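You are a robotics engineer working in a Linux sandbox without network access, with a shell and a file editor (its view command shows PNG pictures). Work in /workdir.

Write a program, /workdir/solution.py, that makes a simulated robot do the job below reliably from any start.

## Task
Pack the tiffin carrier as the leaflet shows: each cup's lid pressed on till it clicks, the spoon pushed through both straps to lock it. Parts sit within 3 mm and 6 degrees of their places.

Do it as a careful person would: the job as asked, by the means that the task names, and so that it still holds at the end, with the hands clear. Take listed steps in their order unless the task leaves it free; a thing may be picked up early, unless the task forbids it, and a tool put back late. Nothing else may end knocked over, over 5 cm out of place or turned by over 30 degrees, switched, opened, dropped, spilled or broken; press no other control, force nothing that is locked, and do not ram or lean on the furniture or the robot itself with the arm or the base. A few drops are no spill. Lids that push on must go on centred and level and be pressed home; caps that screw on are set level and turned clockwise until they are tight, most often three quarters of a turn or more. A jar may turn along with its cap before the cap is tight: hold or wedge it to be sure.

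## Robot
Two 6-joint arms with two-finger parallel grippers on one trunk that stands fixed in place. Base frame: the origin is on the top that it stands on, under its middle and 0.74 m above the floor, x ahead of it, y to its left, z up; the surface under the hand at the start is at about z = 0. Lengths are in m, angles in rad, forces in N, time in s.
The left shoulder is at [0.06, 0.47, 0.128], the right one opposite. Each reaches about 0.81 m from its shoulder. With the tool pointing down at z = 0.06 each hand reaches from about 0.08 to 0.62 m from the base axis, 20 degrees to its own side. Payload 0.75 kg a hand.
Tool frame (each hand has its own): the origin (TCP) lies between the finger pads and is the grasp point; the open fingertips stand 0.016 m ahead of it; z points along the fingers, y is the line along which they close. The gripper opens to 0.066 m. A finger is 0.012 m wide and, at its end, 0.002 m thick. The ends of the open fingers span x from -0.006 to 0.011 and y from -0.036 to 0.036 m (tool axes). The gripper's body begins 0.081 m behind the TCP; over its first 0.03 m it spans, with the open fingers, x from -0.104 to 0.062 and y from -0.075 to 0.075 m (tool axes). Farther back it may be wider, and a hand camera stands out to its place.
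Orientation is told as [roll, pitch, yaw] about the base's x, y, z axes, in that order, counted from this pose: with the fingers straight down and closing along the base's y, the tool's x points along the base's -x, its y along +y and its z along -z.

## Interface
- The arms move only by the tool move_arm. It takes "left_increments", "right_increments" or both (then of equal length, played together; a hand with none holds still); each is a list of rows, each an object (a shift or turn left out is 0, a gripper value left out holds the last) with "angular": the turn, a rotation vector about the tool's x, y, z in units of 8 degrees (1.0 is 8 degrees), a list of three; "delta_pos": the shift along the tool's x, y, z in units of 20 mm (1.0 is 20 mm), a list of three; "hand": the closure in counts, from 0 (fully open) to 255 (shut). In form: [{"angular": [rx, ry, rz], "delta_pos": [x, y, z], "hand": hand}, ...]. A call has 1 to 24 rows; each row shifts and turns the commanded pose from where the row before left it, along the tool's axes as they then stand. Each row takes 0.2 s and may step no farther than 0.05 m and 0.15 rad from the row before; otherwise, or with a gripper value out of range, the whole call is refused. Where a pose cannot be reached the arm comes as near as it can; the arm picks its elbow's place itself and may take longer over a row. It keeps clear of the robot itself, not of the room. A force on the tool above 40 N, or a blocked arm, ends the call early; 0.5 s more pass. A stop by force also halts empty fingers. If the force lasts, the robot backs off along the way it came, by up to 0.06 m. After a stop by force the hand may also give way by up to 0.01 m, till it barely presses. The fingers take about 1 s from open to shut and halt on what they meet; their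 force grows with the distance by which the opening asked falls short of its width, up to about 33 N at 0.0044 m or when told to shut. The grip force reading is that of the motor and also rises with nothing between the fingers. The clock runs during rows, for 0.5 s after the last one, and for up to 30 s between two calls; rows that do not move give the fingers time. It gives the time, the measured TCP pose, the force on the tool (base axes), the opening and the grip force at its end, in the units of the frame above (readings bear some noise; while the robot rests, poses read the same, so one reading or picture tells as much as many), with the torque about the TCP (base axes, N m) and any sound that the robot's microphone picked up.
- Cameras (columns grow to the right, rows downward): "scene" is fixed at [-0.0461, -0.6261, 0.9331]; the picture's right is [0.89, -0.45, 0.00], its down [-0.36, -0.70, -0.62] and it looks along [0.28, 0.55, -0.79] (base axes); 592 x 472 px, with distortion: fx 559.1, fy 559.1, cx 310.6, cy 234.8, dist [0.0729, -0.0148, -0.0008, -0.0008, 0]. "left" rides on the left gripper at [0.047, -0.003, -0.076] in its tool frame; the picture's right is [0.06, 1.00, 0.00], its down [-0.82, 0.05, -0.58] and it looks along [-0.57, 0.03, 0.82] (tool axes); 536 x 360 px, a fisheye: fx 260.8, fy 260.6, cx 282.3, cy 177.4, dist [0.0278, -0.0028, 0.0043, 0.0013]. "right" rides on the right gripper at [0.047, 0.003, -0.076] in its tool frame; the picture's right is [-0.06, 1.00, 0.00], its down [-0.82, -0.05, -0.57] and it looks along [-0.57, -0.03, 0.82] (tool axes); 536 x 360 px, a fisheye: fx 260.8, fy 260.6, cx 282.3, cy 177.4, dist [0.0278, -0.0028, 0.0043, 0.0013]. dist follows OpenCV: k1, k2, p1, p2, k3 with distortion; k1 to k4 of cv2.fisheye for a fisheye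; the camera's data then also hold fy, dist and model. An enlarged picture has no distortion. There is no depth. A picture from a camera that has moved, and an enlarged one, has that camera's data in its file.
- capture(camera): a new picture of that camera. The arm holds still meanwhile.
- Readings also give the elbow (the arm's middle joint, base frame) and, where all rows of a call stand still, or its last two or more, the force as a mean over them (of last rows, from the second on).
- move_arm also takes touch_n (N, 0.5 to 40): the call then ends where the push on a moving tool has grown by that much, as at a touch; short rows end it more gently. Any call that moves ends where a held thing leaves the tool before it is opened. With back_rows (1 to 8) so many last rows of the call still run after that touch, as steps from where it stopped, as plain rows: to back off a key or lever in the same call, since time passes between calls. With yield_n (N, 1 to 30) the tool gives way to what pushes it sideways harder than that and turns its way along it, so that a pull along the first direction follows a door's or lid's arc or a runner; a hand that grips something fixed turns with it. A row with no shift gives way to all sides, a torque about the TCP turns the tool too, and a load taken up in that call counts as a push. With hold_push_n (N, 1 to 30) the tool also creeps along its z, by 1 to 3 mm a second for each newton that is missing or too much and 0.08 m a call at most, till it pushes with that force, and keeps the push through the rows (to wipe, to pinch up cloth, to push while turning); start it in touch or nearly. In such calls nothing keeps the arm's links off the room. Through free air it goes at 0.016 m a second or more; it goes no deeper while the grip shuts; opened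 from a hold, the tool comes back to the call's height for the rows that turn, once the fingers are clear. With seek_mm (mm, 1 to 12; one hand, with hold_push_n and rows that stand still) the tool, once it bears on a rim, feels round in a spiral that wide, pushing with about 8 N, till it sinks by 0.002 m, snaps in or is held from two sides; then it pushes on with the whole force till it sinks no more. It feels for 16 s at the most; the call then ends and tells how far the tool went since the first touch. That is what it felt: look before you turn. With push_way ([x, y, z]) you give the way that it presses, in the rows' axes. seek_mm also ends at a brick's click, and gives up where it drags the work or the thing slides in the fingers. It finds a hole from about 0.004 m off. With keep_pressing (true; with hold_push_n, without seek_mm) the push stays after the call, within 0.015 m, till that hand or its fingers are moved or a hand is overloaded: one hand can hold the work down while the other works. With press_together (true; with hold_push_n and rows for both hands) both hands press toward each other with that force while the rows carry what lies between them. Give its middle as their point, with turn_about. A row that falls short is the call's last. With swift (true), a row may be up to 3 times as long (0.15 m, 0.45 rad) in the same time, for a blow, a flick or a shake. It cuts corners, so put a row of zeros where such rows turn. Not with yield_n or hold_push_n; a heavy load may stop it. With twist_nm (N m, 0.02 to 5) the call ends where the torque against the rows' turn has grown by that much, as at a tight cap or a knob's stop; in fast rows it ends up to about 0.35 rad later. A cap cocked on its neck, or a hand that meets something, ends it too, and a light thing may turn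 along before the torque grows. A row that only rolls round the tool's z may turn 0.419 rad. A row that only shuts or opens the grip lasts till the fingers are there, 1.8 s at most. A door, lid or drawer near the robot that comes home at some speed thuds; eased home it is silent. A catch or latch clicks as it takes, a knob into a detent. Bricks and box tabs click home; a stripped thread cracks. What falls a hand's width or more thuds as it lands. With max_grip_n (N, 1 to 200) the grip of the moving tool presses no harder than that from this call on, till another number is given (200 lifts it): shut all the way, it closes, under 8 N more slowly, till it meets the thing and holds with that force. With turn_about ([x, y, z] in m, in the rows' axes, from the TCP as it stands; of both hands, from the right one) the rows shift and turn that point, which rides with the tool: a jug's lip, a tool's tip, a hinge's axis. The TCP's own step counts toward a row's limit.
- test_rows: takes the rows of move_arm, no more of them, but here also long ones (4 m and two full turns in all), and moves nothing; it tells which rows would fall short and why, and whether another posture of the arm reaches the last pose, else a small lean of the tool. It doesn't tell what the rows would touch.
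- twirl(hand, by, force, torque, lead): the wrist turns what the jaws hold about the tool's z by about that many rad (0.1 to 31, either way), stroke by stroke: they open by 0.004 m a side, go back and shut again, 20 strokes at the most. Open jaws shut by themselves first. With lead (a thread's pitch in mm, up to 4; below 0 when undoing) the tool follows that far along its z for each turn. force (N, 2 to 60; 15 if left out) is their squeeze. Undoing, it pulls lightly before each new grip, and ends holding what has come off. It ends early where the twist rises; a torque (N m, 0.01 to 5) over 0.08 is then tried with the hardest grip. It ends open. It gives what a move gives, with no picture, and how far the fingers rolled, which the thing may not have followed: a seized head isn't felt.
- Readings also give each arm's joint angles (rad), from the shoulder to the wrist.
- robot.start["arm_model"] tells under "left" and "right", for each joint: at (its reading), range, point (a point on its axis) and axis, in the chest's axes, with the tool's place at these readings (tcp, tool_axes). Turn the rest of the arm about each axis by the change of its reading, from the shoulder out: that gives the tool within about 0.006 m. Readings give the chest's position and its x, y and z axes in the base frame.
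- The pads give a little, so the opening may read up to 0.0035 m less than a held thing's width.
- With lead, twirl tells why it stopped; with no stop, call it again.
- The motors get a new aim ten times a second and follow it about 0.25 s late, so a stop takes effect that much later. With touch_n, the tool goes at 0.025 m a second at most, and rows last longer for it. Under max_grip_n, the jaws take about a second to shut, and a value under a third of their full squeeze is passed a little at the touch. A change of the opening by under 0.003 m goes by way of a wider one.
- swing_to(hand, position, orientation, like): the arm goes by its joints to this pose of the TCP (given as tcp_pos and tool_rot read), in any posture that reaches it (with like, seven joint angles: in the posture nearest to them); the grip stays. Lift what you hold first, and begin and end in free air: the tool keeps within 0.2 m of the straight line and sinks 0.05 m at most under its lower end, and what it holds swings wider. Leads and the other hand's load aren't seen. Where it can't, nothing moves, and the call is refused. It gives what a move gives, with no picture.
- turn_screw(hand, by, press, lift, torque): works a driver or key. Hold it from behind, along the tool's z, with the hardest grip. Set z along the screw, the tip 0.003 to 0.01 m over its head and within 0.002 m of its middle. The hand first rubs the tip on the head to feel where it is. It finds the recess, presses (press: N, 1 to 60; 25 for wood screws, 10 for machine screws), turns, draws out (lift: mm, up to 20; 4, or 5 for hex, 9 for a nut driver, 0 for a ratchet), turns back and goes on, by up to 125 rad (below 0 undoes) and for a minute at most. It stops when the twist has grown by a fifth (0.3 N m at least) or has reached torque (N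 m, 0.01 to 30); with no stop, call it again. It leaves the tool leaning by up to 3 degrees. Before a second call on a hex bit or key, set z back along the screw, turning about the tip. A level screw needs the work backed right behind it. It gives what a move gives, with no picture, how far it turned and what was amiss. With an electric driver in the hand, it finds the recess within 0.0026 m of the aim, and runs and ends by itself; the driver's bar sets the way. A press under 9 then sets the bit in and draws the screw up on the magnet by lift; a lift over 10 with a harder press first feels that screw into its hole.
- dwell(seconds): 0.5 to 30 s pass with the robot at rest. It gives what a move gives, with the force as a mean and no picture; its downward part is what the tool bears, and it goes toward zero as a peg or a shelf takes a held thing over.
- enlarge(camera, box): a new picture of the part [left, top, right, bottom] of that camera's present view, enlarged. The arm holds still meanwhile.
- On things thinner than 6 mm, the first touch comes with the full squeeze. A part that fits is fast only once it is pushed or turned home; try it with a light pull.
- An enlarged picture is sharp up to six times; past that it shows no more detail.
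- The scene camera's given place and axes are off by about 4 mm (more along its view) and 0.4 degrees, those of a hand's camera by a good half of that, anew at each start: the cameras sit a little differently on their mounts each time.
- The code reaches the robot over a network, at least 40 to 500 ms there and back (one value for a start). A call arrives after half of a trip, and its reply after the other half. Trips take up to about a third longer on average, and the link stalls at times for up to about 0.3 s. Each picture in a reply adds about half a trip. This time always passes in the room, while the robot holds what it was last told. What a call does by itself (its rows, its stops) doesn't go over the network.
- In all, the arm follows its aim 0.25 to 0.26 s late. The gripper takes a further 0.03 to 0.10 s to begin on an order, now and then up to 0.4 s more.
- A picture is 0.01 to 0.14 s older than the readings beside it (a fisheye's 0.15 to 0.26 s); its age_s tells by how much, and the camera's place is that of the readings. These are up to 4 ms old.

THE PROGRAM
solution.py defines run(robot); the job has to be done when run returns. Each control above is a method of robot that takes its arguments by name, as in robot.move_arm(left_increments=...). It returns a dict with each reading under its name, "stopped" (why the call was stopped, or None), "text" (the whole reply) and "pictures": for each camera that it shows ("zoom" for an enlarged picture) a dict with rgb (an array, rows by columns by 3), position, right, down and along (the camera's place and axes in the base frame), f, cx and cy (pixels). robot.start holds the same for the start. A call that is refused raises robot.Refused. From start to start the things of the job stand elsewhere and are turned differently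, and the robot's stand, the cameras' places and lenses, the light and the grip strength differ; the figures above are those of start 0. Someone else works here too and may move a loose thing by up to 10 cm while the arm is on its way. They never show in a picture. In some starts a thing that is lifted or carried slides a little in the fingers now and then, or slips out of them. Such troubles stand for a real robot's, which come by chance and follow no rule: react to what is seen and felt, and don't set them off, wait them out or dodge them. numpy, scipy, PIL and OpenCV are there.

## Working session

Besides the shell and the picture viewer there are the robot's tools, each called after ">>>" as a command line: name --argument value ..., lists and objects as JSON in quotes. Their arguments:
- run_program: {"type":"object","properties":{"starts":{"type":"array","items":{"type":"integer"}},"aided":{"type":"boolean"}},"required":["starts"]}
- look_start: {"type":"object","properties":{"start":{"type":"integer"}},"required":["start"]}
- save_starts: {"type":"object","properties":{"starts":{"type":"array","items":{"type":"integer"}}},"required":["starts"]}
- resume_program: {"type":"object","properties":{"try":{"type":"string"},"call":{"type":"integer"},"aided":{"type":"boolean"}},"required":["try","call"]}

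Start 0 reads:
time: 0.0
left_tcp_pos: [0.3519, 0.044, 0.2307]
left_tool_rot: [0.012, 0.009, 0.0]
left_force: [-0.3, -0.1, 0.7]
left_wrist_torque: [-0.01, 0.0, -0.01]
left_grip_width: 0.066
left_grasp_force: 0.0
left_joint angles: [0.97, 0.723, 0.0, 0.449, 0.0, 1.986, 0.969]
left_elbow: [0.1969, 0.27, 0.314]
right_tcp_pos: [0.3958, -0.4696, 0.2242]
right_tool_rot: [-0.002, 0.011, 0.0]
right_force: [-0.2, 0.2, 0.2]
right_wrist_torque: [0.01, -0.02, 0.0]
right_grip_width: 0.066
right_grasp_force: 0.0
right_joint angles: [0.003, -0.072, 0.0, 1.667, -0.002, 1.559, 0.002]
right_elbow: [0.098, -0.47, 0.432]
chest position: [0.0002, -0.0, 0.128]
chest axes: [[1.0, 0.0, 0.0], [0.0, 1.0, 0.0], [0.0, 0.0, 1.0]]
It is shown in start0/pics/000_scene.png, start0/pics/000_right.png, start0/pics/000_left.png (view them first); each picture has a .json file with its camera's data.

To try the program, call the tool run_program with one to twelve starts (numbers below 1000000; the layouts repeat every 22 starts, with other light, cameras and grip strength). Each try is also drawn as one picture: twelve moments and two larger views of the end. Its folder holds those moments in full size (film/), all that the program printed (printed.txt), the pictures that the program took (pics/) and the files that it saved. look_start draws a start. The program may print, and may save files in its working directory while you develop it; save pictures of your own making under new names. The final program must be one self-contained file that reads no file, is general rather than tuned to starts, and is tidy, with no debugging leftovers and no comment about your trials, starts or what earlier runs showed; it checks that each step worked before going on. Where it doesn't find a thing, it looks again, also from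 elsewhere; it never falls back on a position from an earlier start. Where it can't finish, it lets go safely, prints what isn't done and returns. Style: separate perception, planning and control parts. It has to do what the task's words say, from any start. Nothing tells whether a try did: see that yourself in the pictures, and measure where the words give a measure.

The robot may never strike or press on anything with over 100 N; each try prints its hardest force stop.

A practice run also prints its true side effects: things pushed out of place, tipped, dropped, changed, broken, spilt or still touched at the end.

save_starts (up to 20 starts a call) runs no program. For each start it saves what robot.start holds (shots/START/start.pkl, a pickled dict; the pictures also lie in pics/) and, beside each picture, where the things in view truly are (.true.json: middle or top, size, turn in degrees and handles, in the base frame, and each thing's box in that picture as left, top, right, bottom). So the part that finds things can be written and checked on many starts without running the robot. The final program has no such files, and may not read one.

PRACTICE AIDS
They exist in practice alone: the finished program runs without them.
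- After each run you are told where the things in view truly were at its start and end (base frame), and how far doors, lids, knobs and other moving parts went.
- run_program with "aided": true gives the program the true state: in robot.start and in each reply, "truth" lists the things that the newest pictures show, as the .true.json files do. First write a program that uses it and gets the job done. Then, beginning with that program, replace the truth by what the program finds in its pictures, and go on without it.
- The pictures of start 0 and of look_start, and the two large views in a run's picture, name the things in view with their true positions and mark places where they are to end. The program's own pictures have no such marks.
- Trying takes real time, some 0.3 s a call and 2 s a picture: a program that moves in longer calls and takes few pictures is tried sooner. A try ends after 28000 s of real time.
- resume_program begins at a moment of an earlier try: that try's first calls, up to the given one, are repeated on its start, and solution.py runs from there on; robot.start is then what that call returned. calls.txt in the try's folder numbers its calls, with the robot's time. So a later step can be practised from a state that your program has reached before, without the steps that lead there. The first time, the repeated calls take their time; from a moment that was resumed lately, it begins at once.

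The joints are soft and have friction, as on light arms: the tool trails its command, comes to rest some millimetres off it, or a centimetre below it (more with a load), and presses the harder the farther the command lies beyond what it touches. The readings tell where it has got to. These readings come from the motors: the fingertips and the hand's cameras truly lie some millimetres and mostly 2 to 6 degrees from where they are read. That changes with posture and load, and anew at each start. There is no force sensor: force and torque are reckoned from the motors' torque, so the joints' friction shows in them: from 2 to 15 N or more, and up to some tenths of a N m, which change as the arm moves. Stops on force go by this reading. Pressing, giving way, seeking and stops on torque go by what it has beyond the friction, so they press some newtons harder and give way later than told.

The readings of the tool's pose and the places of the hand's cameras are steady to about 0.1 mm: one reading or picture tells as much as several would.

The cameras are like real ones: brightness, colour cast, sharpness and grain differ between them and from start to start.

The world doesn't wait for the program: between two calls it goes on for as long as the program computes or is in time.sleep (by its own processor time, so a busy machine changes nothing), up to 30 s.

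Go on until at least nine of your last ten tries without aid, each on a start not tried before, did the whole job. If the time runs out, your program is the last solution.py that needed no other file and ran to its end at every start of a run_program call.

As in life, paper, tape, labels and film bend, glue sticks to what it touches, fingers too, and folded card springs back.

```bash
cd /workdir; ls -laR . | head -50; for f in start0/pics/*.json; do echo $f; cat $f; echo; done; nproc; python3 -c "import cv2,scipy,numpy,sys;print(cv2.__version__,scipy.__version__,numpy.__version__,sys.version)"
```

```text
.:
total 16
drwxr-xr-x  4 agent agent 4096 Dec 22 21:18 .
drwxr-xr-x 22 root  root  4096 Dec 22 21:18 ..
drwxr-xr-x  2 agent agent 4096 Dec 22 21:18 pics
drwxr-xr-x  3 agent agent 4096 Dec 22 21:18 start0

./pics:
total 8
drwxr-xr-x 2 agent agent 4096 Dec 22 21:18 .
drwxr-xr-x 4 agent agent 4096 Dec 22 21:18 ..

./start0:
total 12
drwxr-xr-x 3 agent agent 4096 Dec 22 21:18 .
drwxr-xr-x 4 agent agent 4096 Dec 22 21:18 ..
drwxr-xr-x 2 agent agent 4096 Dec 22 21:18 pics

./start0/pics:
total 964
drwxr-xr-x 2 agent agent   4096 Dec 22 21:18 .
drwxr-xr-x 3 agent agent   4096 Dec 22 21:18 ..
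-rw-r--r-- 1 agent agent    274 Jan  1  1970 000_left.json
-rw-r--r-- 1 agent agent 300486 Jan  1  1970 000_left.png
-rw-r--r-- 1 agent agent    276 Jan  1  1970 000_right.json
-rw-r--r-- 1 agent agent 270791 Jan  1  1970 000_right.png
-rw-r--r-- 1 agent agent    279 Jan  1  1970 000_scene.json
-rw-r--r-- 1 agent agent 385092 Jan  1  1970 000_scene.png
start0/pics/000_left.json
{"position": [0.3056, 0.0405, 0.3058], "right": [-0.0591, 0.9982, 0.0144], "down": [0.8213, 0.0404, 0.5691], "along": [0.5674, 0.0454, -0.8222], "f": 260.8, "cx": 282.3, "cy": 177.4, "fy": 260.6, "dist": [0.0278, -0.0028, 0.0043, 0.0013], "model": "fisheye", "age_s": 0.224}
start0/pics/000_right.json
{"position": [0.3486, -0.4665, 0.3016], "right": [0.0605, 0.9982, -0.001], "down": [0.8226, -0.0492, 0.5665], "along": [0.5654, -0.0351, -0.8241], "f": 260.8, "cx": 282.3, "cy": 177.4, "fy": 260.6, "dist": [0.0278, -0.0028, 0.0043, 0.0013], "model": "fisheye", "age_s": 0.215}
start0/pics/000_scene.json
{"position": [-0.0461, -0.6261, 0.9331], "right": [0.8907, -0.4547, 0.0], "down": [-0.3582, -0.7016, -0.616], "along": [0.2801, 0.5486, -0.7878], "f": 559.1, "cx": 310.6, "cy": 234.8, "fy": 559.1, "dist": [0.0729, -0.0148, -0.0008, -0.0008, 0], "model": "radial", "age_s": 0.019}
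2
4.12.0 1.16.1 2.3.5 3.13.15 (main, Aug  5 2026, 12:25:43) [GCC 15.3.0]
```

View /workdir/start0/pics/000_scene.png

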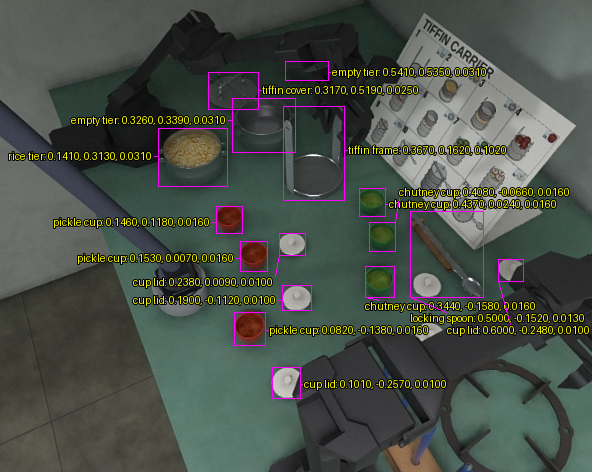

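View /workdir/start0/pics/000_right.png

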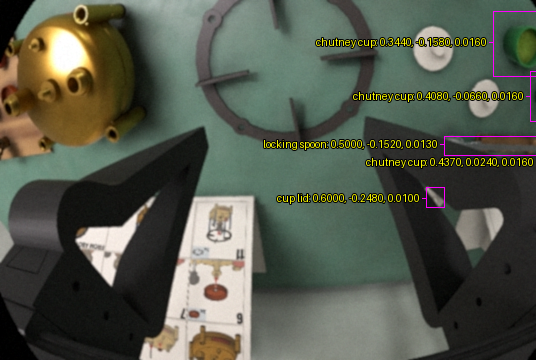

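View /workdir/start0/pics/000_left.png

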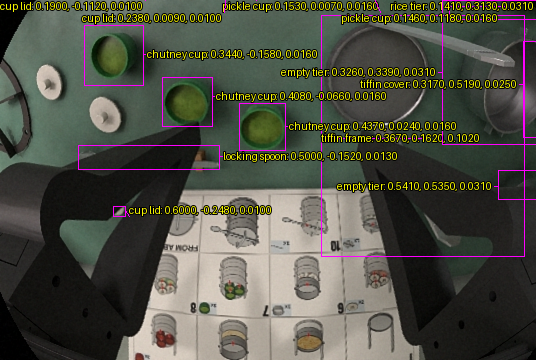

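>>> save_starts --starts '[0,1,2,3,4,5,6,7,8,9,10,11,12,13,14,15,16,17,18,19]'

```text
shots/0: start.pkl, pics/000_scene.true.json, pics/000_right.true.json, pics/000_left.true.json
shots/1: start.pkl, pics/000_scene.true.json, pics/000_right.true.json, pics/000_left.true.json
shots/2: start.pkl, pics/000_scene.true.json, pics/000_right.true.json, pics/000_left.true.json
shots/3: start.pkl, pics/000_scene.true.json, pics/000_right.true.json, pics/000_left.true.json
start 4: the simulator could not run this start; take another
shots/5: start.pkl, pics/000_scene.true.json, pics/000_right.true.json, pics/000_left.true.json
shots/6: start.pkl, pics/000_scene.true.json, pics/000_right.true.json, pics/000_left.true.json
shots/7: start.pkl, pics/000_scene.true.json, pics/000_right.true.json, pics/000_left.true.json
shots/8: start.pkl, pics/000_scene.true.json, pics/000_right.true.json, pics/000_left.true.json
shots/9: start.pkl, pics/000_scene.true.json, pics/000_right.true.json, pics/000_left.true.json
shots/10: start.pkl, pics/000_scene.true.json, pics/000_right.true.json, pics/000_left.true.json
shots/11: start.pkl, pics/000_scene.true.json, pics/000_right.true.json, pics/000_left.true.json
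shots/12: start.pkl, pics/000_scene.true.json, pics/000_right.true.json, pics/000_left.true.json
shots/13: start.pkl, pics/000_scene.true.json, pics/000_right.true.json, pics/000_left.true.json
shots/14: start.pkl, pics/000_scene.true.json, pics/000_right.true.json, pics/000_left.true.json
shots/15: start.pkl, pics/000_scene.true.json, pics/000_right.true.json, pics/000_left.true.json
shots/16: start.pkl, pics/000_scene.true.json, pics/000_right.true.json, pics/000_left.true.json
shots/17: start.pkl, pics/000_scene.true.json, pics/000_right.true.json, pics/000_left.true.json
shots/18: start.pkl, pics/000_scene.true.json, pics/000_right.true.json, pics/000_left.true.json
shots/19: start.pkl, pics/000_scene.true.json, pics/000_right.true.json, pics/000_left.true.json
```

```bash
cd /workdir; ls shots shots/0 shots/0/*; cat shots/0/pics/*scene*.true.json
```

```text
shots/0/start.pkl

shots:
0
1
10
11
12
13
14
15
16
17
18
19
2
3
5
6
7
8
9

shots/0:
pics
start.pkl

shots/0/pics:
000_left.json
000_left.png
000_left.true.json
000_right.json
000_right.png
000_right.true.json
000_scene.json
000_scene.png
000_scene.true.json
{"time_s": 0.0, "things": [{"name": "tiffin frame", "centre": [0.367, 0.162, 0.102], "size": [0.138, 0.138, 0.203], "yaw": -167.0, "tilt": 0, "foot_top_z": [0.0, 0.203], "box": [283, 106, 344, 200]}, {"name": "rice tier", "centre": [0.141, 0.313, 0.031], "size": [0.148, 0.129, 0.062], "yaw": -17.0, "tilt": 0, "foot_top_z": [0.0, 0.062], "box": [158, 128, 227, 186]}, {"name": "empty tier", "centre": [0.326, 0.339, 0.031], "size": [0.148, 0.129, 0.062], "yaw": -1.0, "tilt": 0, "foot_top_z": [0.0, 0.062], "box": [232, 98, 295, 152]}, {"name": "pickle cup", "centre": [0.153, 0.007, 0.016], "size": [0.054, 0.054, 0.032], "yaw": 91.0, "tilt": 0, "foot_top_z": [0.0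, 0.032], "box": [240, 241, 267, 271]}, {"name": "pickle cup", "centre": [0.082, -0.138, 0.016], "size": [0.054, 0.054, 0.032], "yaw": -6.0, "tilt": 0, "foot_top_z": [0.0, 0.032], "box": [234, 312, 265, 345]}, {"name": "pickle cup", "centre": [0.146, 0.118, 0.016], "size": [0.054, 0.054, 0.032], "yaw": 99.0, "tilt": 0, "foot_top_z": [0.0, 0.032], "box": [216, 206, 242, 233]}, {"name": "empty tier", "centre": [0.541, 0.535, 0.031], "size": [0.148, 0.129, 0.062], "yaw": -83.0, "tilt": 0, "foot_top_z": [0.0, 0.062], "box": [285, 61, 328, 80]}, {"name": "chutney cup", "centre": [0.437, 0.024, 0.016], "size": [0.054, 0.054, 0.032], "yaw": -26.0, "tilt": 0, "foot_top_z": [0.0, 0.032], "box": [359, 188, 385, 216]}, {"name": "chutney cup", "centre": [0.344, -0.158, 0.016], "size": [0.054, 0.054, 0.032], "yaw": 4.0, "tilt": 0, "foot_top_z": [0.0, 0.032], "box": [365, 266, 394, 297]}, {"name": "chutney cup", "centre": [0.408, -0.066, 0.016], "size": [0.054, 0.054, 0.032], "yaw": -105.0, "tilt": 0, "foot_top_z": [0.0, 0.032], "box": [369, 222, 395, 251]}, {"name": "tiffin cover", "centre": [0.317, 0.519, 0.025], "size": [0.148, 0.129, 0.05], "yaw": -70.0, "tilt": 0, "foot_top_z": [0.0, 0.05], "box": [208, 72, 258, 109]}, {"name": "locking spoon", "centre": [0.5, -0.152, 0.013], "size": [0.239, 0.031, 0.006], "yaw": -90.0, "tilt": 0, "foot_top_z": [0.01, 0.017], "box": [410, 211, 483, 297]}, {"name": "cup lid", "centre": [0.101, -0.257, 0.01], "size": [0.054, 0.054, 0.02], "yaw": -63.0, "tilt": 0, "foot_top_z": [0.0, 0.02], "box": [272, 367, 300, 398]}, {"name": "cup lid", "centre": [0.19, -0.112, 0.01], "size": [0.054, 0.054, 0.02], "yaw": 3.0, "tilt": 0, "foot_top_z": [0.0, 0.02], "box": [282, 285, 311, 310]}, {"name": "cup lid", "centre": [0.6, -0.248, 0.01], "size": [0.054, 0.054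, 0.02], "yaw": 70.0, "tilt": 0, "foot_top_z": [0.0, 0.02], "box": [498, 259, 523, 281]}, {"name": "cup lid", "centre": [0.238, 0.009, 0.01], "size": [0.054, 0.054, 0.02], "yaw": -177.0, "tilt": 0, "foot_top_z": [0.0, 0.02], "box": [279, 233, 305, 255]}]}
```

>>> save_starts --starts '[20,21,22,23,24,25,26,27,28,29,30,31,32,33,34,35,36,37,38,39]'

```text
shots/20: start.pkl, pics/000_scene.true.json, pics/000_right.true.json, pics/000_left.true.json
shots/21: start.pkl, pics/000_scene.true.json, pics/000_right.true.json, pics/000_left.true.json
shots/22: start.pkl, pics/000_scene.true.json, pics/000_right.true.json, pics/000_left.true.json
shots/23: start.pkl, pics/000_scene.true.json, pics/000_right.true.json, pics/000_left.true.json
shots/24: start.pkl, pics/000_scene.true.json, pics/000_right.true.json, pics/000_left.true.json
shots/25: start.pkl, pics/000_scene.true.json, pics/000_right.true.json, pics/000_left.true.json
shots/26: start.pkl, pics/000_scene.true.json, pics/000_right.true.json, pics/000_left.true.json
shots/27: start.pkl, pics/000_scene.true.json, pics/000_right.true.json, pics/000_left.true.json
shots/28: start.pkl, pics/000_scene.true.json, pics/000_right.true.json, pics/000_left.true.json
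shots/29: start.pkl, pics/000_scene.true.json, pics/000_right.true.json, pics/000_left.true.json
shots/30: start.pkl, pics/000_scene.true.json, pics/000_right.true.json, pics/000_left.true.json
shots/31: start.pkl, pics/000_scene.true.json, pics/000_right.true.json, pics/000_left.true.json
shots/32: start.pkl, pics/000_scene.true.json, pics/000_right.true.json, pics/000_left.true.json
shots/33: start.pkl, pics/000_scene.true.json, pics/000_right.true.json, pics/000_left.true.json
shots/34: start.pkl, pics/000_scene.true.json, pics/000_right.true.json, pics/000_left.true.json
shots/35: start.pkl, pics/000_scene.true.json, pics/000_right.true.json, pics/000_left.true.json
shots/36: start.pkl, pics/000_scene.true.json, pics/000_right.true.json, pics/000_left.true.json
shots/37: start.pkl, pics/000_scene.true.json, pics/000_right.true.json, pics/000_left.true.json
shots/38: start.pkl, pics/000_scene.true.json, pics/000_right.true.json, pics/000_left.true.json
shots/39: start.pkl, pics/000_scene.true.json, pics/000_right.true.json, pics/000_left.true.json
```

```bash
cd /workdir; python3 -c "
import pickle,pprint
s=pickle.load(open('shots/0/start.pkl','rb'))
for k,v in s.items():
    if k=='pictures':
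        for c,p in v.items(): print(c,{a:(b if a!='rgb' else b.shape) for a,b in p.items()})
    else: print(k); pprint.pprint(v,width=200)
"
cat > solution.py <<'E'
def run(robot):
    for box in ([370,10,592,260],[400,10,500,110],[370,80,470,180],[460,50,580,170],[420,130,540,250],[400,200,530,340],[270,95,370,205],[150,60,300,200]):
        r=robot.enlarge(camera='scene',box=box)
        print(r['text'])
        print({k:v for k,v in r['pictures']['zoom'].items() if k!='rgb'}, r['pictures']['zoom']['rgb'].shape)
    for box in ([130,190,270,360],[270,190,420,360],[130,180,420,360]):
        r=robot.enlarge(camera='left',box=box)
        print(r['text'])
        print({k:v for k,v in r['pictures']['zoom'].items() if k!='rgb'}, r['pictures']['zoom']['rgb'].shape)
E
```

```text
stopped
None
text
('time: 0.0\n'
 'left_tcp_pos: [0.3519, 0.044, 0.2307]\n'
 'left_tool_rot: [0.012, 0.009, 0.0]\n'
 'left_force: [-0.3, -0.1, 0.7]\n'
 'left_wrist_torque: [-0.01, 0.0, -0.01]\n'
 'left_grip_width: 0.066\n'
 'left_grasp_force: 0.0\n'
 'left_joint angles: [0.97, 0.723, 0.0, 0.449, 0.0, 1.986, 0.969]\n'
 'left_elbow: [0.1969, 0.27, 0.314]\n'
 'right_tcp_pos: [0.3958, -0.4696, 0.2242]\n'
 'right_tool_rot: [-0.002, 0.011, 0.0]\n'
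 'right_force: [-0.2, 0.2, 0.2]\n'
 'right_wrist_torque: [0.01, -0.02, 0.0]\n'
 'right_grip_width: 0.066\n'
 'right_grasp_force: 0.0\n'
 'right_joint angles: [0.003, -0.072, 0.0, 1.667, -0.002, 1.559, 0.002]\n'
 'right_elbow: [0.098, -0.47, 0.432]\n'
 'chest position: [0.0002, -0.0, 0.128]\n'
 'chest axes: [[1.0, 0.0, 0.0], [0.0, 1.0, 0.0], [0.0, 0.0, 1.0]]')
time
0.0
left_tcp_pos
[0.3519, 0.044, 0.2307]
left_tool_rot
[0.012, 0.009, 0.0]
left_force
[-0.3, -0.1, 0.7]
left_wrist_torque
[-0.01, 0.0, -0.01]
left_grip_width
0.066
left_grasp_force
0.0
left_joint angles
[0.97, 0.723, 0.0, 0.449, 0.0, 1.986, 0.969]
left_elbow
[0.1969, 0.27, 0.314]
right_tcp_pos
[0.3958, -0.4696, 0.2242]
right_tool_rot
[-0.002, 0.011, 0.0]
right_force
[-0.2, 0.2, 0.2]
right_wrist_torque
[0.01, -0.02, 0.0]
right_grip_width
0.066
right_grasp_force
0.0
right_joint angles
[0.003, -0.072, 0.0, 1.667, -0.002, 1.559, 0.002]
right_elbow
[0.098, -0.47, 0.432]
chest position
[0.0002, -0.0, 0.128]
chest axes
[[1.0, 0.0, 0.0], [0.0, 1.0, 0.0], [0.0, 0.0, 1.0]]
scene {'position': array([-0.0461, -0.6261,  0.9331]), 'right': array([ 0.8907, -0.4547,  0.    ]), 'down': array([-0.3582, -0.7016, -0.616 ]), 'along': array([ 0.2801,  0.5486, -0.7878]), 'f': 559.1, 'cx': 310.6, 'cy': 234.8, 'fy': 559.1, 'dist': array([ 0.0729, -0.0148, -0.0008, -0.0008,  0.    ]), 'model': 'radial', 'age_s': 0.019, 'rgb': (472, 592, 3)}
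right {'position': array([ 0.3486, -0.4665,  0.3016]), 'right': array([ 0.0605,  0.9982, -0.001 ]), 'down': array([ 0.8226, -0.0492,  0.5665]), 'along': array([ 0.5654, -0.0351, -0.8241]), 'f': 260.8, 'cx': 282.3, 'cy': 177.4, 'fy': 260.6, 'dist': array([ 0.0278, -0.0028,  0.0043,  0.0013]), 'model': 'fisheye', 'age_s': 0.215, 'rgb': (360, 536, 3)}
left {'position': array([0.3056, 0.0405, 0.3058]), 'right': array([-0.0591,  0.9982,  0.0144]), 'down': array([0.8213, 0.0404, 0.5691]), 'along': array([ 0.5674,  0.0454, -0.8222]), 'f': 260.8, 'cx': 282.3, 'cy': 177.4, 'fy': 260.6, 'dist': array([ 0.0278, -0.0028,  0.0043,  0.0013]), 'model': 'fisheye', 'age_s': 0.224, 'rgb': (360, 536, 3)}
arm_model
{'left': {'at': [0.97005, 0.72222, 0.0, 0.4489, 0.00035, 1.98601, 0.96883],
          'axis': [[0.0, 0.0, -1.0], [0.8249, 0.5653, 0.0], [0.0, 0.0, 0.0], [0.8249, 0.5653, 0.0], [-0.5207, 0.7599, -0.3892], [0.825, 0.5652, -0.0003], [0.009, -0.0126, 0.9999]],
          'point': [[0.06, 0.47, -0.048], [0.06, 0.47, 0.0], [0.06, 0.47, 0.0], [0.1973, 0.2696, 0.1858], [0.3015, 0.1176, 0.2636], [0.3536, 0.0416, 0.3025], [0.3526, 0.0429, 0.1978]],
          'range': [[-3.05433, 3.05433], [-1.81514, 1.22173], [0.0, 0.0], [0.03491, 3.10669], [-3.05433, 3.05433], [-1.8326, 2.19911], [-3.05433, 3.05433]],
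          'slides': [False, False, False, False, False, False, False],
          'tcp': [0.3518, 0.0441, 0.1028],
          'tool_axes': [[-1.0, 0.0005, 0.0082], [0.0006, 0.9999, 0.0125], [-0.0082, 0.0126, -0.9999]]},
 'right': {'at': [0.00262, -0.07121, 0.0, 1.66679, -0.00175, 1.55788, 0.00227],
           'axis': [[0.0, 0.0, 1.0], [-0.0026, 1.0, 0.0], [0.0, 0.0, 0.0], [-0.0026, 1.0, 0.0], [0.9997, 0.0026, -0.0249], [-0.0027, 1.0, -0.0017], [-0.012, -0.0018, -0.9999]],
           'point': [[0.06, -0.47, -0.048], [0.06, -0.47, 0.0], [0.06, -0.47, 0.0], [0.0981, -0.4699, 0.3035], [0.298, -0.4694, 0.2985], [0.398, -0.4691, 0.2961], [0.3967, -0.4693, 0.1913]],
           'range': [[-3.05433, 3.05433], [-1.81514, 1.22173], [0.0, 0.0], [0.03491, 3.10669], [-3.05433, 3.05433], [-1.8326, 2.19911], [-3.05433, 3.05433]],
           'slides': [False, False, False, False, False, False, False],
           'tcp': [0.3957, -0.4695, 0.0963],
           'tool_axes': [[-0.9999, 0.0005, 0.0112], [0.0005, 1.0, -0.0018], [-0.0112, -0.0018, -0.9999]]}}
```

>>> run_program --starts '[0]' --aided true

```text
start 0: the program ran to its end; ended at 7 s after 11 calls; force stops 0; side effects: none; picture: runs/003_start0/film.png
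truly, at the start (base frame, m): tiffin frame middle [0.367, 0.162, 0.102], turned -167.0 degrees; rice tier middle [0.141, 0.313, 0.031], turned -17.0 degrees; empty tier middle [0.326, 0.339, 0.031], turned -1.0 degrees; pickle cup middle [0.153, 0.007, 0.016], turned 91.0 degrees; pickle cup middle [0.082, -0.138, 0.016], turned -6.0 degrees; pickle cup middle [0.146, 0.118, 0.016], turned 99.0 degrees; empty tier middle [0.541, 0.535, 0.031], turned -83.0 degrees; chutney cup middle [0.437, 0.024, 0.016], turned -26.0 degrees; chutney cup middle [0.344, -0.158, 0.016], turned 4.0 degrees; chutney cup middle [0.408, -0.066, 0.016], turned -105.0 degrees; tiffin cover middle [0.317, 0.519, 0.025], turned -70.0 degrees; locking spoon middle [0.5, -0.152, 0.013], turned -90.0 degrees; cup lid middle [0.101, -0.257, 0.01], turned -63.0 degrees; cup lid middle [0.19, -0.112, 0.01], turned 3.0 degrees; cup lid middle [0.6, -0.248, 0.01], turned 70.0 degrees; cup lid middle [0.238, 0.009, 0.01], turned -177.0 degrees
truly, at the end (base frame, m): tiffin frame middle [0.367, 0.162, 0.102], turned -167.0 degrees; rice tier middle [0.141, 0.313, 0.031], turned -17.0 degrees; empty tier middle [0.326, 0.339, 0.031], turned -1.0 degrees; pickle cup middle [0.153, 0.007, 0.016], turned 91.0 degrees; pickle cup middle [0.082, -0.138, 0.016], turned -6.0 degrees; pickle cup middle [0.146, 0.118, 0.016], turned 99.0 degrees; empty tier middle [0.541, 0.535, 0.031], turned -83.0 degrees; chutney cup middle [0.437, 0.024, 0.016], turned -26.0 degrees; chutney cup middle [0.344, -0.158, 0.016], turned 4.0 degrees; chutney cup middle [0.408, -0.066, 0.016], turned -105.0 degrees; tiffin cover middle [0.317, 0.519, 0.025], turned -70.0 degrees; locking spoon middle [0.5, -0.152,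 0.013], turned -90.0 degrees; cup lid middle [0.101, -0.257, 0.01], turned -63.0 degrees; cup lid middle [0.19, -0.112, 0.01], turned 3.0 degrees; cup lid middle [0.6, -0.248, 0.01], turned 70.0 degrees; cup lid middle [0.238, 0.009, 0.01], turned -177.0 degrees
 -0.7016, -0.616 ]), 'along': array([ 0.2801,  0.5486, -0.7878]), 'f': 2679.7, 'cx': -225.2, 'cy': 737.0, 'age_s': 0.019} (476, 592, 3)
4.01 times; it has an f, cx and cy of its own
{'position': array([-0.0461, -0.6261,  0.9331]), 'right': array([ 0.8907, -0.4547,  0.    ]), 'down': array([-0.3582, -0.7016, -0.616 ]), 'along': array([ 0.2801,  0.5486, -0.7878]), 'f': 2241.5, 'cx': -531.9, 'cy': 731.3, 'age_s': 0.043} (476, 592, 3)
3.99 times; it has an f, cx and cy of its own
{'position': array([-0.0461, -0.6261,  0.9331]), 'right': array([ 0.8907, -0.4547,  0.    ]), 'down': array([-0.3582, -0.7016, -0.616 ]), 'along': array([ 0.2801,  0.5486, -0.7878]), 'f': 2229.0, 'cx': -373.7, 'cy': 415.5, 'age_s': 0.031} (476, 592, 3)
3.41 times; it has an f, cx and cy of its own
{'position': array([-0.0461, -0.6261,  0.9331]), 'right': array([ 0.8907, -0.4547,  0.    ]), 'down': array([-0.3582, -0.7016, -0.616 ]), 'along': array([ 0.2801,  0.5486, -0.7878]), 'f': 1908.2, 'cx': -226.8, 'cy': 118.3, 'age_s': 0.029} (476, 592, 3)
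4.36 times; it has an f, cx and cy of its own
{'position': array([-0.0461, -0.6261,  0.9331]), 'right': array([ 0.8907, -0.4547,  0.    ]), 'down': array([-0.3582, -0.7016, -0.616 ]), 'along': array([ 0.2801,  0.5486, -0.7878]), 'f': 2435.5, 'cx': 255.0, 'cy': 605.9, 'age_s': 0.044} (476, 592, 3)
3.43 times; it has an f, cx and cy of its own
{'position': array([-0.0461, -0.6261,  0.9331]), 'right': array([ 0.8907, -0.4547,  0.    ]), 'down': array([-0.3582, -0.7016, -0.616 ]), 'along': array([ 0.2801,  0.5486, -0.7878]), 'f': 1916.1, 'cx': 587.2, 'cy': 594.4, 'age_s': 0.045} (476, 592, 3)
2.28 times; it has an f, cx and cy of its own
{'position': array([0.3058, 0.0401, 0.3054]), 'right': array([-0.06  ,  0.9981,  0.017 ]), 'down': array([0.8199, 0.0396, 0.5712]), 'along': array([ 0.5695,  0.0482, -0.8206]), 'f': 593.5, 'cx': 517.2, 'cy': -28.9, 'age_s': 0.231} (536, 536, 3)
2.34 times; it has an f, cx and cy of its own
{'position': array([0.3058, 0.0401, 0.3054]), 'right': array([-0.06  ,  0.9981,  0.0171]), 'down': array([0.8199, 0.0395, 0.5712]), 'along': array([ 0.5694,  0.0482, -0.8206]), 'f': 610.7, 'cx': 71.6, 'cy': -29.7, 'age_s': 0.222} (536, 536, 3)
1.38 times; it has an f, cx and cy of its own
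{'position': array([0.3057, 0.04  , 0.3053]), 'right': array([-0.0599,  0.9981,  0.0171]), 'down': array([0.8199, 0.0394, 0.5712]), 'along': array([ 0.5694,  0.0483, -0.8206]), 'f': 359.5, 'cx': 284.9, 'cy': 94.9, 'age_s': 0.237} (536, 536, 3)
```

```bash
cd /workdir; ls -R runs | head -50; cat runs/003_start0/calls.txt; python3 -c "
import json,glob
for s in range(40):
    try: t=json.load(open(f'shots/{s}/pics/000_scene.true.json'))
    except: continue
    things={}
    for c in ['scene','left','right']:
        for x in json.load(open(f'shots/{s}/pics/000_{c}.true.json'))['things']:
            things[(x['name'],tuple(x['centre']))]=x
    print(s,len(things),'; '.join(f\"{k[0].replace('tiffin ','')} {k[1][0]:.2f},{k[1][1]:.2f}\"+(f\" y{v['yaw']:.0f}\" if 'cup' not in k[0] else '') for k,v in sorted(things.items())))
"
```

```text
runs:
003_start0

runs/003_start0:
calls.txt
film
film.png
pics
printed.txt
solution.py

runs/003_start0/film:
00_0s.png
01_0s.png
02_0s.png
03_5s.png
04_5s.png
05_5s.png
06_5s.png
07_5s.png
08_5s.png
09_7s.png
10_7s.png
11_7s.png

runs/003_start0/pics:
000_left.json
000_left.png
000_right.json
000_right.png
000_scene.json
000_scene.png
001_zoom.json
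001_zoom.png
002_zoom.json
002_zoom.png
003_zoom.json
003_zoom.png
004_zoom.json
004_zoom.png
005_zoom.json
005_zoom.png
006_zoom.json
006_zoom.png
007_zoom.json
007_zoom.png
008_zoom.json
008_zoom.png
009_zoom.json
009_zoom.png
1 0.2 s enlarge
2 0.8 s enlarge
3 1.4 s enlarge
4 2.0 s enlarge
5 2.6 s enlarge
6 3.3 s enlarge
7 3.9 s enlarge
8 4.5 s enlarge
9 5.0 s enlarge
10 5.6 s enlarge
11 6.2 s enlarge
0 16 chutney cup 0.34,-0.16; chutney cup 0.41,-0.07; chutney cup 0.44,0.02; cup lid 0.10,-0.26; cup lid 0.19,-0.11; cup lid 0.24,0.01; cup lid 0.60,-0.25; empty tier 0.33,0.34 y-1; empty tier 0.54,0.54 y-83; locking spoon 0.50,-0.15 y-90; pickle cup 0.08,-0.14; pickle cup 0.15,0.12; pickle cup 0.15,0.01; rice tier 0.14,0.31 y-17; cover 0.32,0.52 y-70; frame 0.37,0.16 y-167
1 16 chutney cup 0.23,0.12; chutney cup 0.43,-0.17; chutney cup 0.52,0.01; cup lid 0.12,0.01; cup lid 0.14,-0.23; cup lid 0.21,-0.37; cup lid 0.24,-0.25; empty tier 0.38,0.24 y-92; empty tier 0.63,0.40 y155; locking spoon 0.50,-0.25 y-90; pickle cup 0.27,-0.09; pickle cup 0.41,-0.07; pickle cup 0.64,-0.29; rice tier 0.09,0.13 y179; cover 0.16,0.32 y172; frame 0.36,0.06 y-93
2 16 chutney cup 0.09,-0.13; chutney cup 0.12,-0.03; chutney cup 0.52,0.16; cup lid 0.18,-0.14; cup lid 0.26,-0.20; cup lid 0.28,0.01; cup lid 0.34,-0.20; empty tier 0.20,0.31 y90; empty tier 0.62,0.49 y112; locking spoon 0.51,-0.15 y-97; pickle cup 0.15,-0.28; pickle cup 0.39,-0.03; pickle cup 0.42,0.30; rice tier 0.19,0.14 y177; cover 0.27,0.53 y-74; frame 0.37,0.15 y-99
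3 16 chutney cup 0.17,0.27; chutney cup 0.29,0.04; chutney cup 0.42,0.13; cup lid 0.07,0.11; cup lid 0.24,-0.08; cup lid 0.45,0.04; cup lid 0.47,-0.07; empty tier 0.47,0.48 y8; empty tier 0.55,0.72 y51; locking spoon 0.54,0.07 y-95; pickle cup 0.18,0.18; pickle cup 0.27,0.15; pickle cup 0.49,0.31; rice tier 0.27,0.53 y-72; cover 0.28,0.73 y-156; frame 0.35,0.29 y69
5 16 chutney cup 0.14,-0.11; chutney cup 0.33,-0.08; chutney cup 0.54,-0.03; cup lid 0.24,-0.15; cup lid 0.24,-0.00; cup lid 0.33,-0.20; cup lid 0.63,-0.12; empty tier 0.38,0.30 y-17; empty tier 0.51,0.53 y-2; locking spoon 0.48,-0.21 y-104; pickle cup 0.11,0.12; pickle cup 0.21,0.10; pickle cup 0.53,0.10; rice tier 0.17,0.32 y-114; cover 0.25,0.61 y139; frame 0.38,0.11 y-97
6 16 chutney cup 0.22,-0.11; chutney cup 0.45,-0.03; chutney cup 0.50,0.06; cup lid 0.09,-0.14; cup lid 0.17,-0.21; cup lid 0.37,0.07; cup lid 0.72,-0.16; empty tier 0.37,0.31 y79; empty tier 0.47,0.54 y171; locking spoon 0.52,-0.15 y-92; pickle cup 0.25,0.02; pickle cup 0.31,-0.14; pickle cup 0.44,0.17; rice tier 0.19,0.34 y1; cover 0.25,0.60 y162; frame 0.19,0.15 y79
7 16 chutney cup 0.09,-0.03; chutney cup 0.30,-0.16; chutney cup 0.60,-0.23; cup lid 0.19,-0.20; cup lid 0.38,-0.29; cup lid 0.40,-0.20; cup lid 0.44,-0.04; empty tier 0.37,0.34 y-72; empty tier 0.54,0.56 y-92; locking spoon 0.52,-0.13 y-94; pickle cup 0.17,0.06; pickle cup 0.20,0.16; pickle cup 0.54,0.07; rice tier 0.10,0.30 y168; cover 0.27,0.56 y155; frame 0.38,0.11 y-112
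8 16 chutney cup 0.01,0.11; chutney cup 0.11,0.23; chutney cup 0.56,0.27; cup lid 0.23,-0.09; cup lid 0.33,-0.05; cup lid 0.41,-0.08; cup lid 0.57,0.02; empty tier 0.44,0.48 y-97; empty tier 0.55,0.72 y79; locking spoon 0.50,-0.00 y-90; pickle cup 0.16,0.34; pickle cup 0.36,0.09; pickle cup 0.53,0.17; rice tier 0.26,0.53 y52; cover 0.19,0.77 y-17; frame 0.38,0.27 y-53
9 16 chutney cup 0.15,0.09; chutney cup 0.32,0.06; chutney cup 0.44,0.02; cup lid 0.15,-0.17; cup lid 0.24,0.05; cup lid 0.26,0.23; cup lid 0.33,-0.06; empty tier 0.45,0.43 y93; empty tier 0.45,0.64 y166; locking spoon 0.51,-0.07 y-90; pickle cup 0.12,0.32; pickle cup 0.53,0.17; pickle cup 0.60,-0.07; rice tier 0.28,0.42 y-82; cover 0.08,0.62 y-93; frame 0.40,0.20 y-87
10 16 chutney cup 0.38,-0.25; chutney cup 0.40,-0.16; chutney cup 0.51,0.04; cup lid 0.06,-0.16; cup lid 0.29,-0.18; cup lid 0.30,-0.27; cup lid 0.64,-0.13; empty tier 0.43,0.31 y-84; empty tier 0.51,0.51 y-111; locking spoon 0.51,-0.17 y-92; pickle cup 0.14,0.17; pickle cup 0.25,-0.00; pickle cup 0.40,-0.06; rice tier 0.21,0.32 y-100; cover 0.28,0.53 y-52; frame 0.38,0.14 y-83
11 16 chutney cup 0.10,0.03; chutney cup 0.18,0.30; chutney cup 0.25,0.06; cup lid 0.17,-0.11; cup lid 0.24,-0.03; cup lid 0.36,0.10; cup lid 0.36,0.01; empty tier 0.43,0.51 y-99; empty tier 0.51,0.75 y-145; locking spoon 0.51,0.00 y-92; pickle cup 0.24,0.16; pickle cup 0.26,0.31; pickle cup 0.69,0.03; rice tier 0.26,0.45 y177; cover 0.32,0.72 y81; frame 0.43,0.28 y20
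12 16 chutney cup 0.37,0.39; chutney cup 0.40,-0.00; chutney cup 0.42,0.15; cup lid 0.09,0.09; cup lid 0.19,0.01; cup lid 0.34,0.12; cup lid 0.46,0.23; empty tier 0.45,0.55 y-88; empty tier 0.54,0.72 y8; locking spoon 0.51,0.02 y-88; pickle cup 0.24,0.12; pickle cup 0.28,0.01; pickle cup 0.50,0.35; rice tier 0.25,0.54 y-86; cover 0.32,0.80 y-111; frame 0.20,0.30 y10
13 16 chutney cup 0.23,-0.28; chutney cup 0.35,-0.10; chutney cup 0.42,0.01; cup lid 0.12,-0.22; cup lid 0.25,-0.09; cup lid 0.40,-0.19; cup lid 0.41,-0.30; empty tier 0.16,0.14 y74; empty tier 0.46,0.36 y-18; locking spoon 0.51,-0.16 y-88; pickle cup 0.13,-0.02; pickle cup 0.28,-0.01; pickle cup 0.53,0.04; rice tier 0.23,0.34 y158; cover 0.28,0.54 y15; frame 0.36,0.15 y-99
14 16 chutney cup 0.24,0.20; chutney cup 0.28,0.10; chutney cup 0.32,-0.00; cup lid 0.05,-0.09; cup lid 0.15,-0.15; cup lid 0.24,-0.08; cup lid 0.43,-0.02; empty tier 0.41,0.42 y-87; empty tier 0.49,0.69 y29; locking spoon 0.57,-0.05 y-57; pickle cup 0.09,0.15; pickle cup 0.15,-0.00; pickle cup 0.41,0.11; rice tier 0.18,0.31 y172; cover 0.20,0.64 y102; frame 0.37,0.23 y-93
15 16 chutney cup 0.14,0.06; chutney cup 0.15,0.25; chutney cup 0.16,-0.03; cup lid 0.31,0.09; cup lid 0.41,-0.02; cup lid 0.53,0.13; cup lid 0.62,-0.03; empty tier 0.46,0.46 y-89; empty tier 0.48,0.66 y175; locking spoon 0.51,-0.07 y-90; pickle cup 0.20,0.15; pickle cup 0.26,-0.07; pickle cup 0.50,0.25; rice tier 0.25,0.47 y-19; cover 0.28,0.66 y88; frame 0.36,0.24 y-81
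16 16 chutney cup 0.19,0.04; chutney cup 0.20,0.28; chutney cup 0.31,0.03; cup lid 0.10,0.07; cup lid 0.20,-0.14; cup lid 0.30,-0.08; cup lid 0.30,0.28; empty tier 0.47,0.71 y-84; empty tier 0.48,0.47 y-90; locking spoon 0.49,-0.01 y-91; pickle cup 0.19,0.13; pickle cup 0.42,-0.08; pickle cup 0.42,0.10; rice tier 0.24,0.40 y87; cover 0.19,0.63 y156; frame 0.47,0.29 y113
17 16 chutney cup 0.20,0.00; chutney cup 0.23,-0.11; chutney cup 0.59,-0.24; cup lid 0.13,-0.35; cup lid 0.28,-0.21; cup lid 0.33,-0.11; cup lid 0.40,-0.21; empty tier 0.43,0.45 y-143; empty tier 0.44,0.25 y-178; locking spoon 0.49,-0.27 y-89; pickle cup 0.12,-0.22; pickle cup 0.14,-0.08; pickle cup 0.44,-0.06; rice tier 0.16,0.14 y-86; cover 0.15,0.32 y2; frame 0.39,0.08 y-86
18 16 chutney cup 0.19,-0.22; chutney cup 0.20,0.12; chutney cup 0.50,-0.01; cup lid 0.21,-0.03; cup lid 0.33,-0.20; cup lid 0.45,-0.09; cup lid 0.64,-0.11; empty tier 0.43,0.32 y-87; empty tier 0.54,0.54 y-153; locking spoon 0.52,-0.18 y-89; pickle cup 0.06,-0.15; pickle cup 0.30,-0.10; pickle cup 0.39,0.01; rice tier 0.17,0.25 y0; cover 0.22,0.49 y-13; frame 0.35,0.13 y-86
19 16 chutney cup 0.14,-0.07; chutney cup 0.25,-0.10; chutney cup 0.44,-0.03; cup lid 0.08,-0.20; cup lid 0.20,-0.19; cup lid 0.35,-0.11; cup lid 0.43,-0.13; empty tier 0.39,0.40 y-5; empty tier 0.51,0.60 y-57; locking spoon 0.61,-0.11 y-62; pickle cup 0.17,0.13; pickle cup 0.19,0.04; pickle cup 0.52,0.06; rice tier 0.17,0.27 y5; cover 0.28,0.57 y-18; frame 0.37,0.14 y63
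20 16 chutney cup 0.39,-0.26; chutney cup 0.42,0.01; chutney cup 0.55,0.03; cup lid 0.19,-0.12; cup lid 0.31,-0.11; cup lid 0.40,-0.17; cup lid 0.65,-0.12; empty tier 0.47,0.22 y11; empty tier 0.49,0.49 y-36; locking spoon 0.50,-0.18 y-85; pickle cup 0.14,0.07; pickle cup 0.23,0.01; pickle cup 0.32,-0.03; rice tier 0.09,0.28 y165; cover 0.29,0.48 y70; frame 0.28,0.15 y3
21 16 chutney cup 0.21,0.14; chutney cup 0.42,0.02; chutney cup 0.42,0.26; cup lid 0.12,0.06; cup lid 0.29,0.04; cup lid 0.41,-0.08; cup lid 0.55,0.23; empty tier 0.50,0.44 y94; empty tier 0.57,0.70 y119; locking spoon 0.50,0.05 y-90; pickle cup 0.33,0.23; pickle cup 0.34,0.36; pickle cup 0.41,0.11; rice tier 0.33,0.55 y-108; cover 0.36,0.78 y28; frame 0.18,0.32 y-177
22 16 chutney cup 0.34,-0.16; chutney cup 0.41,-0.07; chutney cup 0.44,0.02; cup lid 0.10,-0.26; cup lid 0.19,-0.11; cup lid 0.24,0.01; cup lid 0.60,-0.25; empty tier 0.33,0.34 y-1; empty tier 0.54,0.54 y-83; locking spoon 0.50,-0.15 y-90; pickle cup 0.08,-0.14; pickle cup 0.15,0.12; pickle cup 0.15,0.01; rice tier 0.14,0.31 y-17; cover 0.32,0.52 y-70; frame 0.37,0.16 y-167
23 16 chutney cup 0.23,0.12; chutney cup 0.43,-0.17; chutney cup 0.52,0.01; cup lid 0.12,0.01; cup lid 0.14,-0.23; cup lid 0.21,-0.37; cup lid 0.24,-0.25; empty tier 0.38,0.24 y-92; empty tier 0.63,0.40 y155; locking spoon 0.50,-0.25 y-90; pickle cup 0.27,-0.09; pickle cup 0.41,-0.07; pickle cup 0.64,-0.29; rice tier 0.09,0.13 y179; cover 0.16,0.32 y172; frame 0.36,0.06 y-93
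24 16 chutney cup 0.09,-0.13; chutney cup 0.12,-0.03; chutney cup 0.52,0.16; cup lid 0.18,-0.14; cup lid 0.26,-0.20; cup lid 0.28,0.01; cup lid 0.34,-0.20; empty tier 0.20,0.31 y90; empty tier 0.62,0.49 y112; locking spoon 0.51,-0.15 y-97; pickle cup 0.15,-0.28; pickle cup 0.39,-0.03; pickle cup 0.42,0.30; rice tier 0.19,0.14 y177; cover 0.27,0.53 y-74; frame 0.37,0.15 y-99
25 16 chutney cup 0.17,0.27; chutney cup 0.29,0.04; chutney cup 0.42,0.13; cup lid 0.07,0.11; cup lid 0.24,-0.08; cup lid 0.45,0.04; cup lid 0.47,-0.07; empty tier 0.47,0.48 y8; empty tier 0.55,0.72 y51; locking spoon 0.54,0.07 y-95; pickle cup 0.18,0.18; pickle cup 0.27,0.15; pickle cup 0.49,0.31; rice tier 0.27,0.53 y-72; cover 0.28,0.73 y-156; frame 0.35,0.29 y69
26 16 chutney cup 0.13,0.14; chutney cup 0.30,-0.03; chutney cup 0.34,-0.14; cup lid 0.12,0.01; cup lid 0.13,-0.12; cup lid 0.21,-0.07; cup lid 0.39,-0.00; empty tier 0.41,0.44 y-108; empty tier 0.50,0.69 y-63; locking spoon 0.50,-0.05 y-90; pickle cup 0.28,0.07; pickle cup 0.52,0.13; pickle cup 0.53,0.30; rice tier 0.18,0.30 y94; cover 0.18,0.67 y-158; frame 0.37,0.25 y-105
27 16 chutney cup 0.14,-0.11; chutney cup 0.33,-0.08; chutney cup 0.54,-0.03; cup lid 0.24,-0.15; cup lid 0.24,-0.00; cup lid 0.33,-0.20; cup lid 0.63,-0.12; empty tier 0.38,0.30 y-17; empty tier 0.51,0.53 y-2; locking spoon 0.48,-0.21 y-104; pickle cup 0.11,0.12; pickle cup 0.21,0.10; pickle cup 0.53,0.10; rice tier 0.17,0.32 y-114; cover 0.25,0.61 y139; frame 0.38,0.11 y-97
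28 16 chutney cup 0.22,-0.11; chutney cup 0.45,-0.03; chutney cup 0.50,0.06; cup lid 0.09,-0.14; cup lid 0.17,-0.21; cup lid 0.37,0.07; cup lid 0.72,-0.16; empty tier 0.37,0.31 y79; empty tier 0.47,0.54 y171; locking spoon 0.52,-0.15 y-92; pickle cup 0.25,0.02; pickle cup 0.31,-0.14; pickle cup 0.44,0.17; rice tier 0.19,0.34 y1; cover 0.25,0.60 y162; frame 0.19,0.15 y79
29 16 chutney cup 0.09,-0.03; chutney cup 0.30,-0.16; chutney cup 0.60,-0.23; cup lid 0.19,-0.20; cup lid 0.38,-0.29; cup lid 0.40,-0.20; cup lid 0.44,-0.04; empty tier 0.37,0.34 y-72; empty tier 0.54,0.56 y-92; locking spoon 0.52,-0.13 y-94; pickle cup 0.17,0.06; pickle cup 0.20,0.16; pickle cup 0.54,0.07; rice tier 0.10,0.30 y168; cover 0.27,0.56 y155; frame 0.38,0.11 y-112
30 16 chutney cup 0.01,0.11; chutney cup 0.11,0.23; chutney cup 0.56,0.27; cup lid 0.23,-0.09; cup lid 0.33,-0.05; cup lid 0.41,-0.08; cup lid 0.57,0.02; empty tier 0.44,0.48 y-97; empty tier 0.55,0.72 y79; locking spoon 0.50,-0.00 y-90; pickle cup 0.16,0.34; pickle cup 0.36,0.09; pickle cup 0.53,0.17; rice tier 0.26,0.53 y52; cover 0.19,0.77 y-17; frame 0.38,0.27 y-53
31 16 chutney cup 0.15,0.09; chutney cup 0.32,0.06; chutney cup 0.44,0.02; cup lid 0.15,-0.17; cup lid 0.24,0.05; cup lid 0.26,0.23; cup lid 0.33,-0.06; empty tier 0.45,0.43 y93; empty tier 0.45,0.64 y167; locking spoon 0.51,-0.07 y-90; pickle cup 0.12,0.32; pickle cup 0.53,0.17; pickle cup 0.60,-0.07; rice tier 0.28,0.42 y-82; cover 0.08,0.62 y-93; frame 0.40,0.20 y-87
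32 16 chutney cup 0.38,-0.25; chutney cup 0.40,-0.16; chutney cup 0.51,0.04; cup lid 0.06,-0.16; cup lid 0.29,-0.18; cup lid 0.30,-0.27; cup lid 0.64,-0.13; empty tier 0.43,0.31 y-84; empty tier 0.51,0.51 y-111; locking spoon 0.51,-0.17 y-92; pickle cup 0.14,0.17; pickle cup 0.25,-0.00; pickle cup 0.40,-0.06; rice tier 0.21,0.32 y-100; cover 0.28,0.53 y-52; frame 0.38,0.14 y-83
33 16 chutney cup 0.10,0.03; chutney cup 0.18,0.30; chutney cup 0.25,0.06; cup lid 0.17,-0.11; cup lid 0.24,-0.03; cup lid 0.36,0.10; cup lid 0.36,0.01; empty tier 0.43,0.51 y-99; empty tier 0.51,0.75 y-145; locking spoon 0.51,0.00 y-92; pickle cup 0.24,0.16; pickle cup 0.26,0.31; pickle cup 0.69,0.03; rice tier 0.26,0.45 y177; cover 0.32,0.72 y81; frame 0.43,0.28 y20
34 16 chutney cup 0.37,0.39; chutney cup 0.40,-0.00; chutney cup 0.42,0.15; cup lid 0.09,0.09; cup lid 0.19,0.01; cup lid 0.34,0.12; cup lid 0.46,0.23; empty tier 0.45,0.55 y-88; empty tier 0.54,0.72 y8; locking spoon 0.51,0.02 y-88; pickle cup 0.24,0.12; pickle cup 0.28,0.01; pickle cup 0.50,0.35; rice tier 0.25,0.54 y-86; cover 0.32,0.80 y-111; frame 0.20,0.30 y10
35 16 chutney cup 0.23,-0.28; chutney cup 0.35,-0.10; chutney cup 0.42,0.01; cup lid 0.12,-0.22; cup lid 0.25,-0.09; cup lid 0.40,-0.19; cup lid 0.41,-0.30; empty tier 0.16,0.14 y74; empty tier 0.46,0.36 y-18; locking spoon 0.51,-0.16 y-88; pickle cup 0.13,-0.02; pickle cup 0.28,-0.01; pickle cup 0.53,0.04; rice tier 0.23,0.34 y158; cover 0.28,0.54 y15; frame 0.36,0.15 y-99
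36 16 chutney cup 0.24,0.20; chutney cup 0.28,0.10; chutney cup 0.32,-0.00; cup lid 0.05,-0.09; cup lid 0.15,-0.15; cup lid 0.24,-0.08; cup lid 0.43,-0.02; empty tier 0.41,0.42 y-87; empty tier 0.49,0.69 y29; locking spoon 0.57,-0.05 y-57; pickle cup 0.09,0.15; pickle cup 0.15,-0.00; pickle cup 0.41,0.11; rice tier 0.18,0.31 y172; cover 0.20,0.64 y102; frame 0.37,0.23 y-93
37 16 chutney cup 0.14,0.06; chutney cup 0.15,0.25; chutney cup 0.16,-0.03; cup lid 0.31,0.09; cup lid 0.41,-0.02; cup lid 0.53,0.13; cup lid 0.62,-0.03; empty tier 0.46,0.46 y-89; empty tier 0.48,0.66 y175; locking spoon 0.51,-0.07 y-90; pickle cup 0.20,0.15; pickle cup 0.26,-0.07; pickle cup 0.50,0.25; rice tier 0.25,0.47 y-19; cover 0.28,0.66 y88; frame 0.36,0.24 y-81
38 16 chutney cup 0.19,0.04; chutney cup 0.20,0.28; chutney cup 0.31,0.03; cup lid 0.10,0.07; cup lid 0.20,-0.14; cup lid 0.30,-0.08; cup lid 0.30,0.28; empty tier 0.47,0.71 y-84; empty tier 0.48,0.47 y-90; locking spoon 0.49,-0.01 y-91; pickle cup 0.19,0.13; pickle cup 0.42,-0.08; pickle cup 0.42,0.10; rice tier 0.24,0.40 y87; cover 0.19,0.63 y156; frame 0.47,0.29 y113
39 16 chutney cup 0.20,0.00; chutney cup 0.23,-0.11; chutney cup 0.59,-0.24; cup lid 0.13,-0.35; cup lid 0.28,-0.21; cup lid 0.33,-0.11; cup lid 0.40,-0.21; empty tier 0.43,0.45 y-143; empty tier 0.44,0.25 y-178; locking spoon 0.49,-0.27 y-89; pickle cup 0.12,-0.22; pickle cup 0.14,-0.08; pickle cup 0.44,-0.06; rice tier 0.16,0.14 y-86; cover 0.15,0.32 y2; frame 0.39,0.08 y-86
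```

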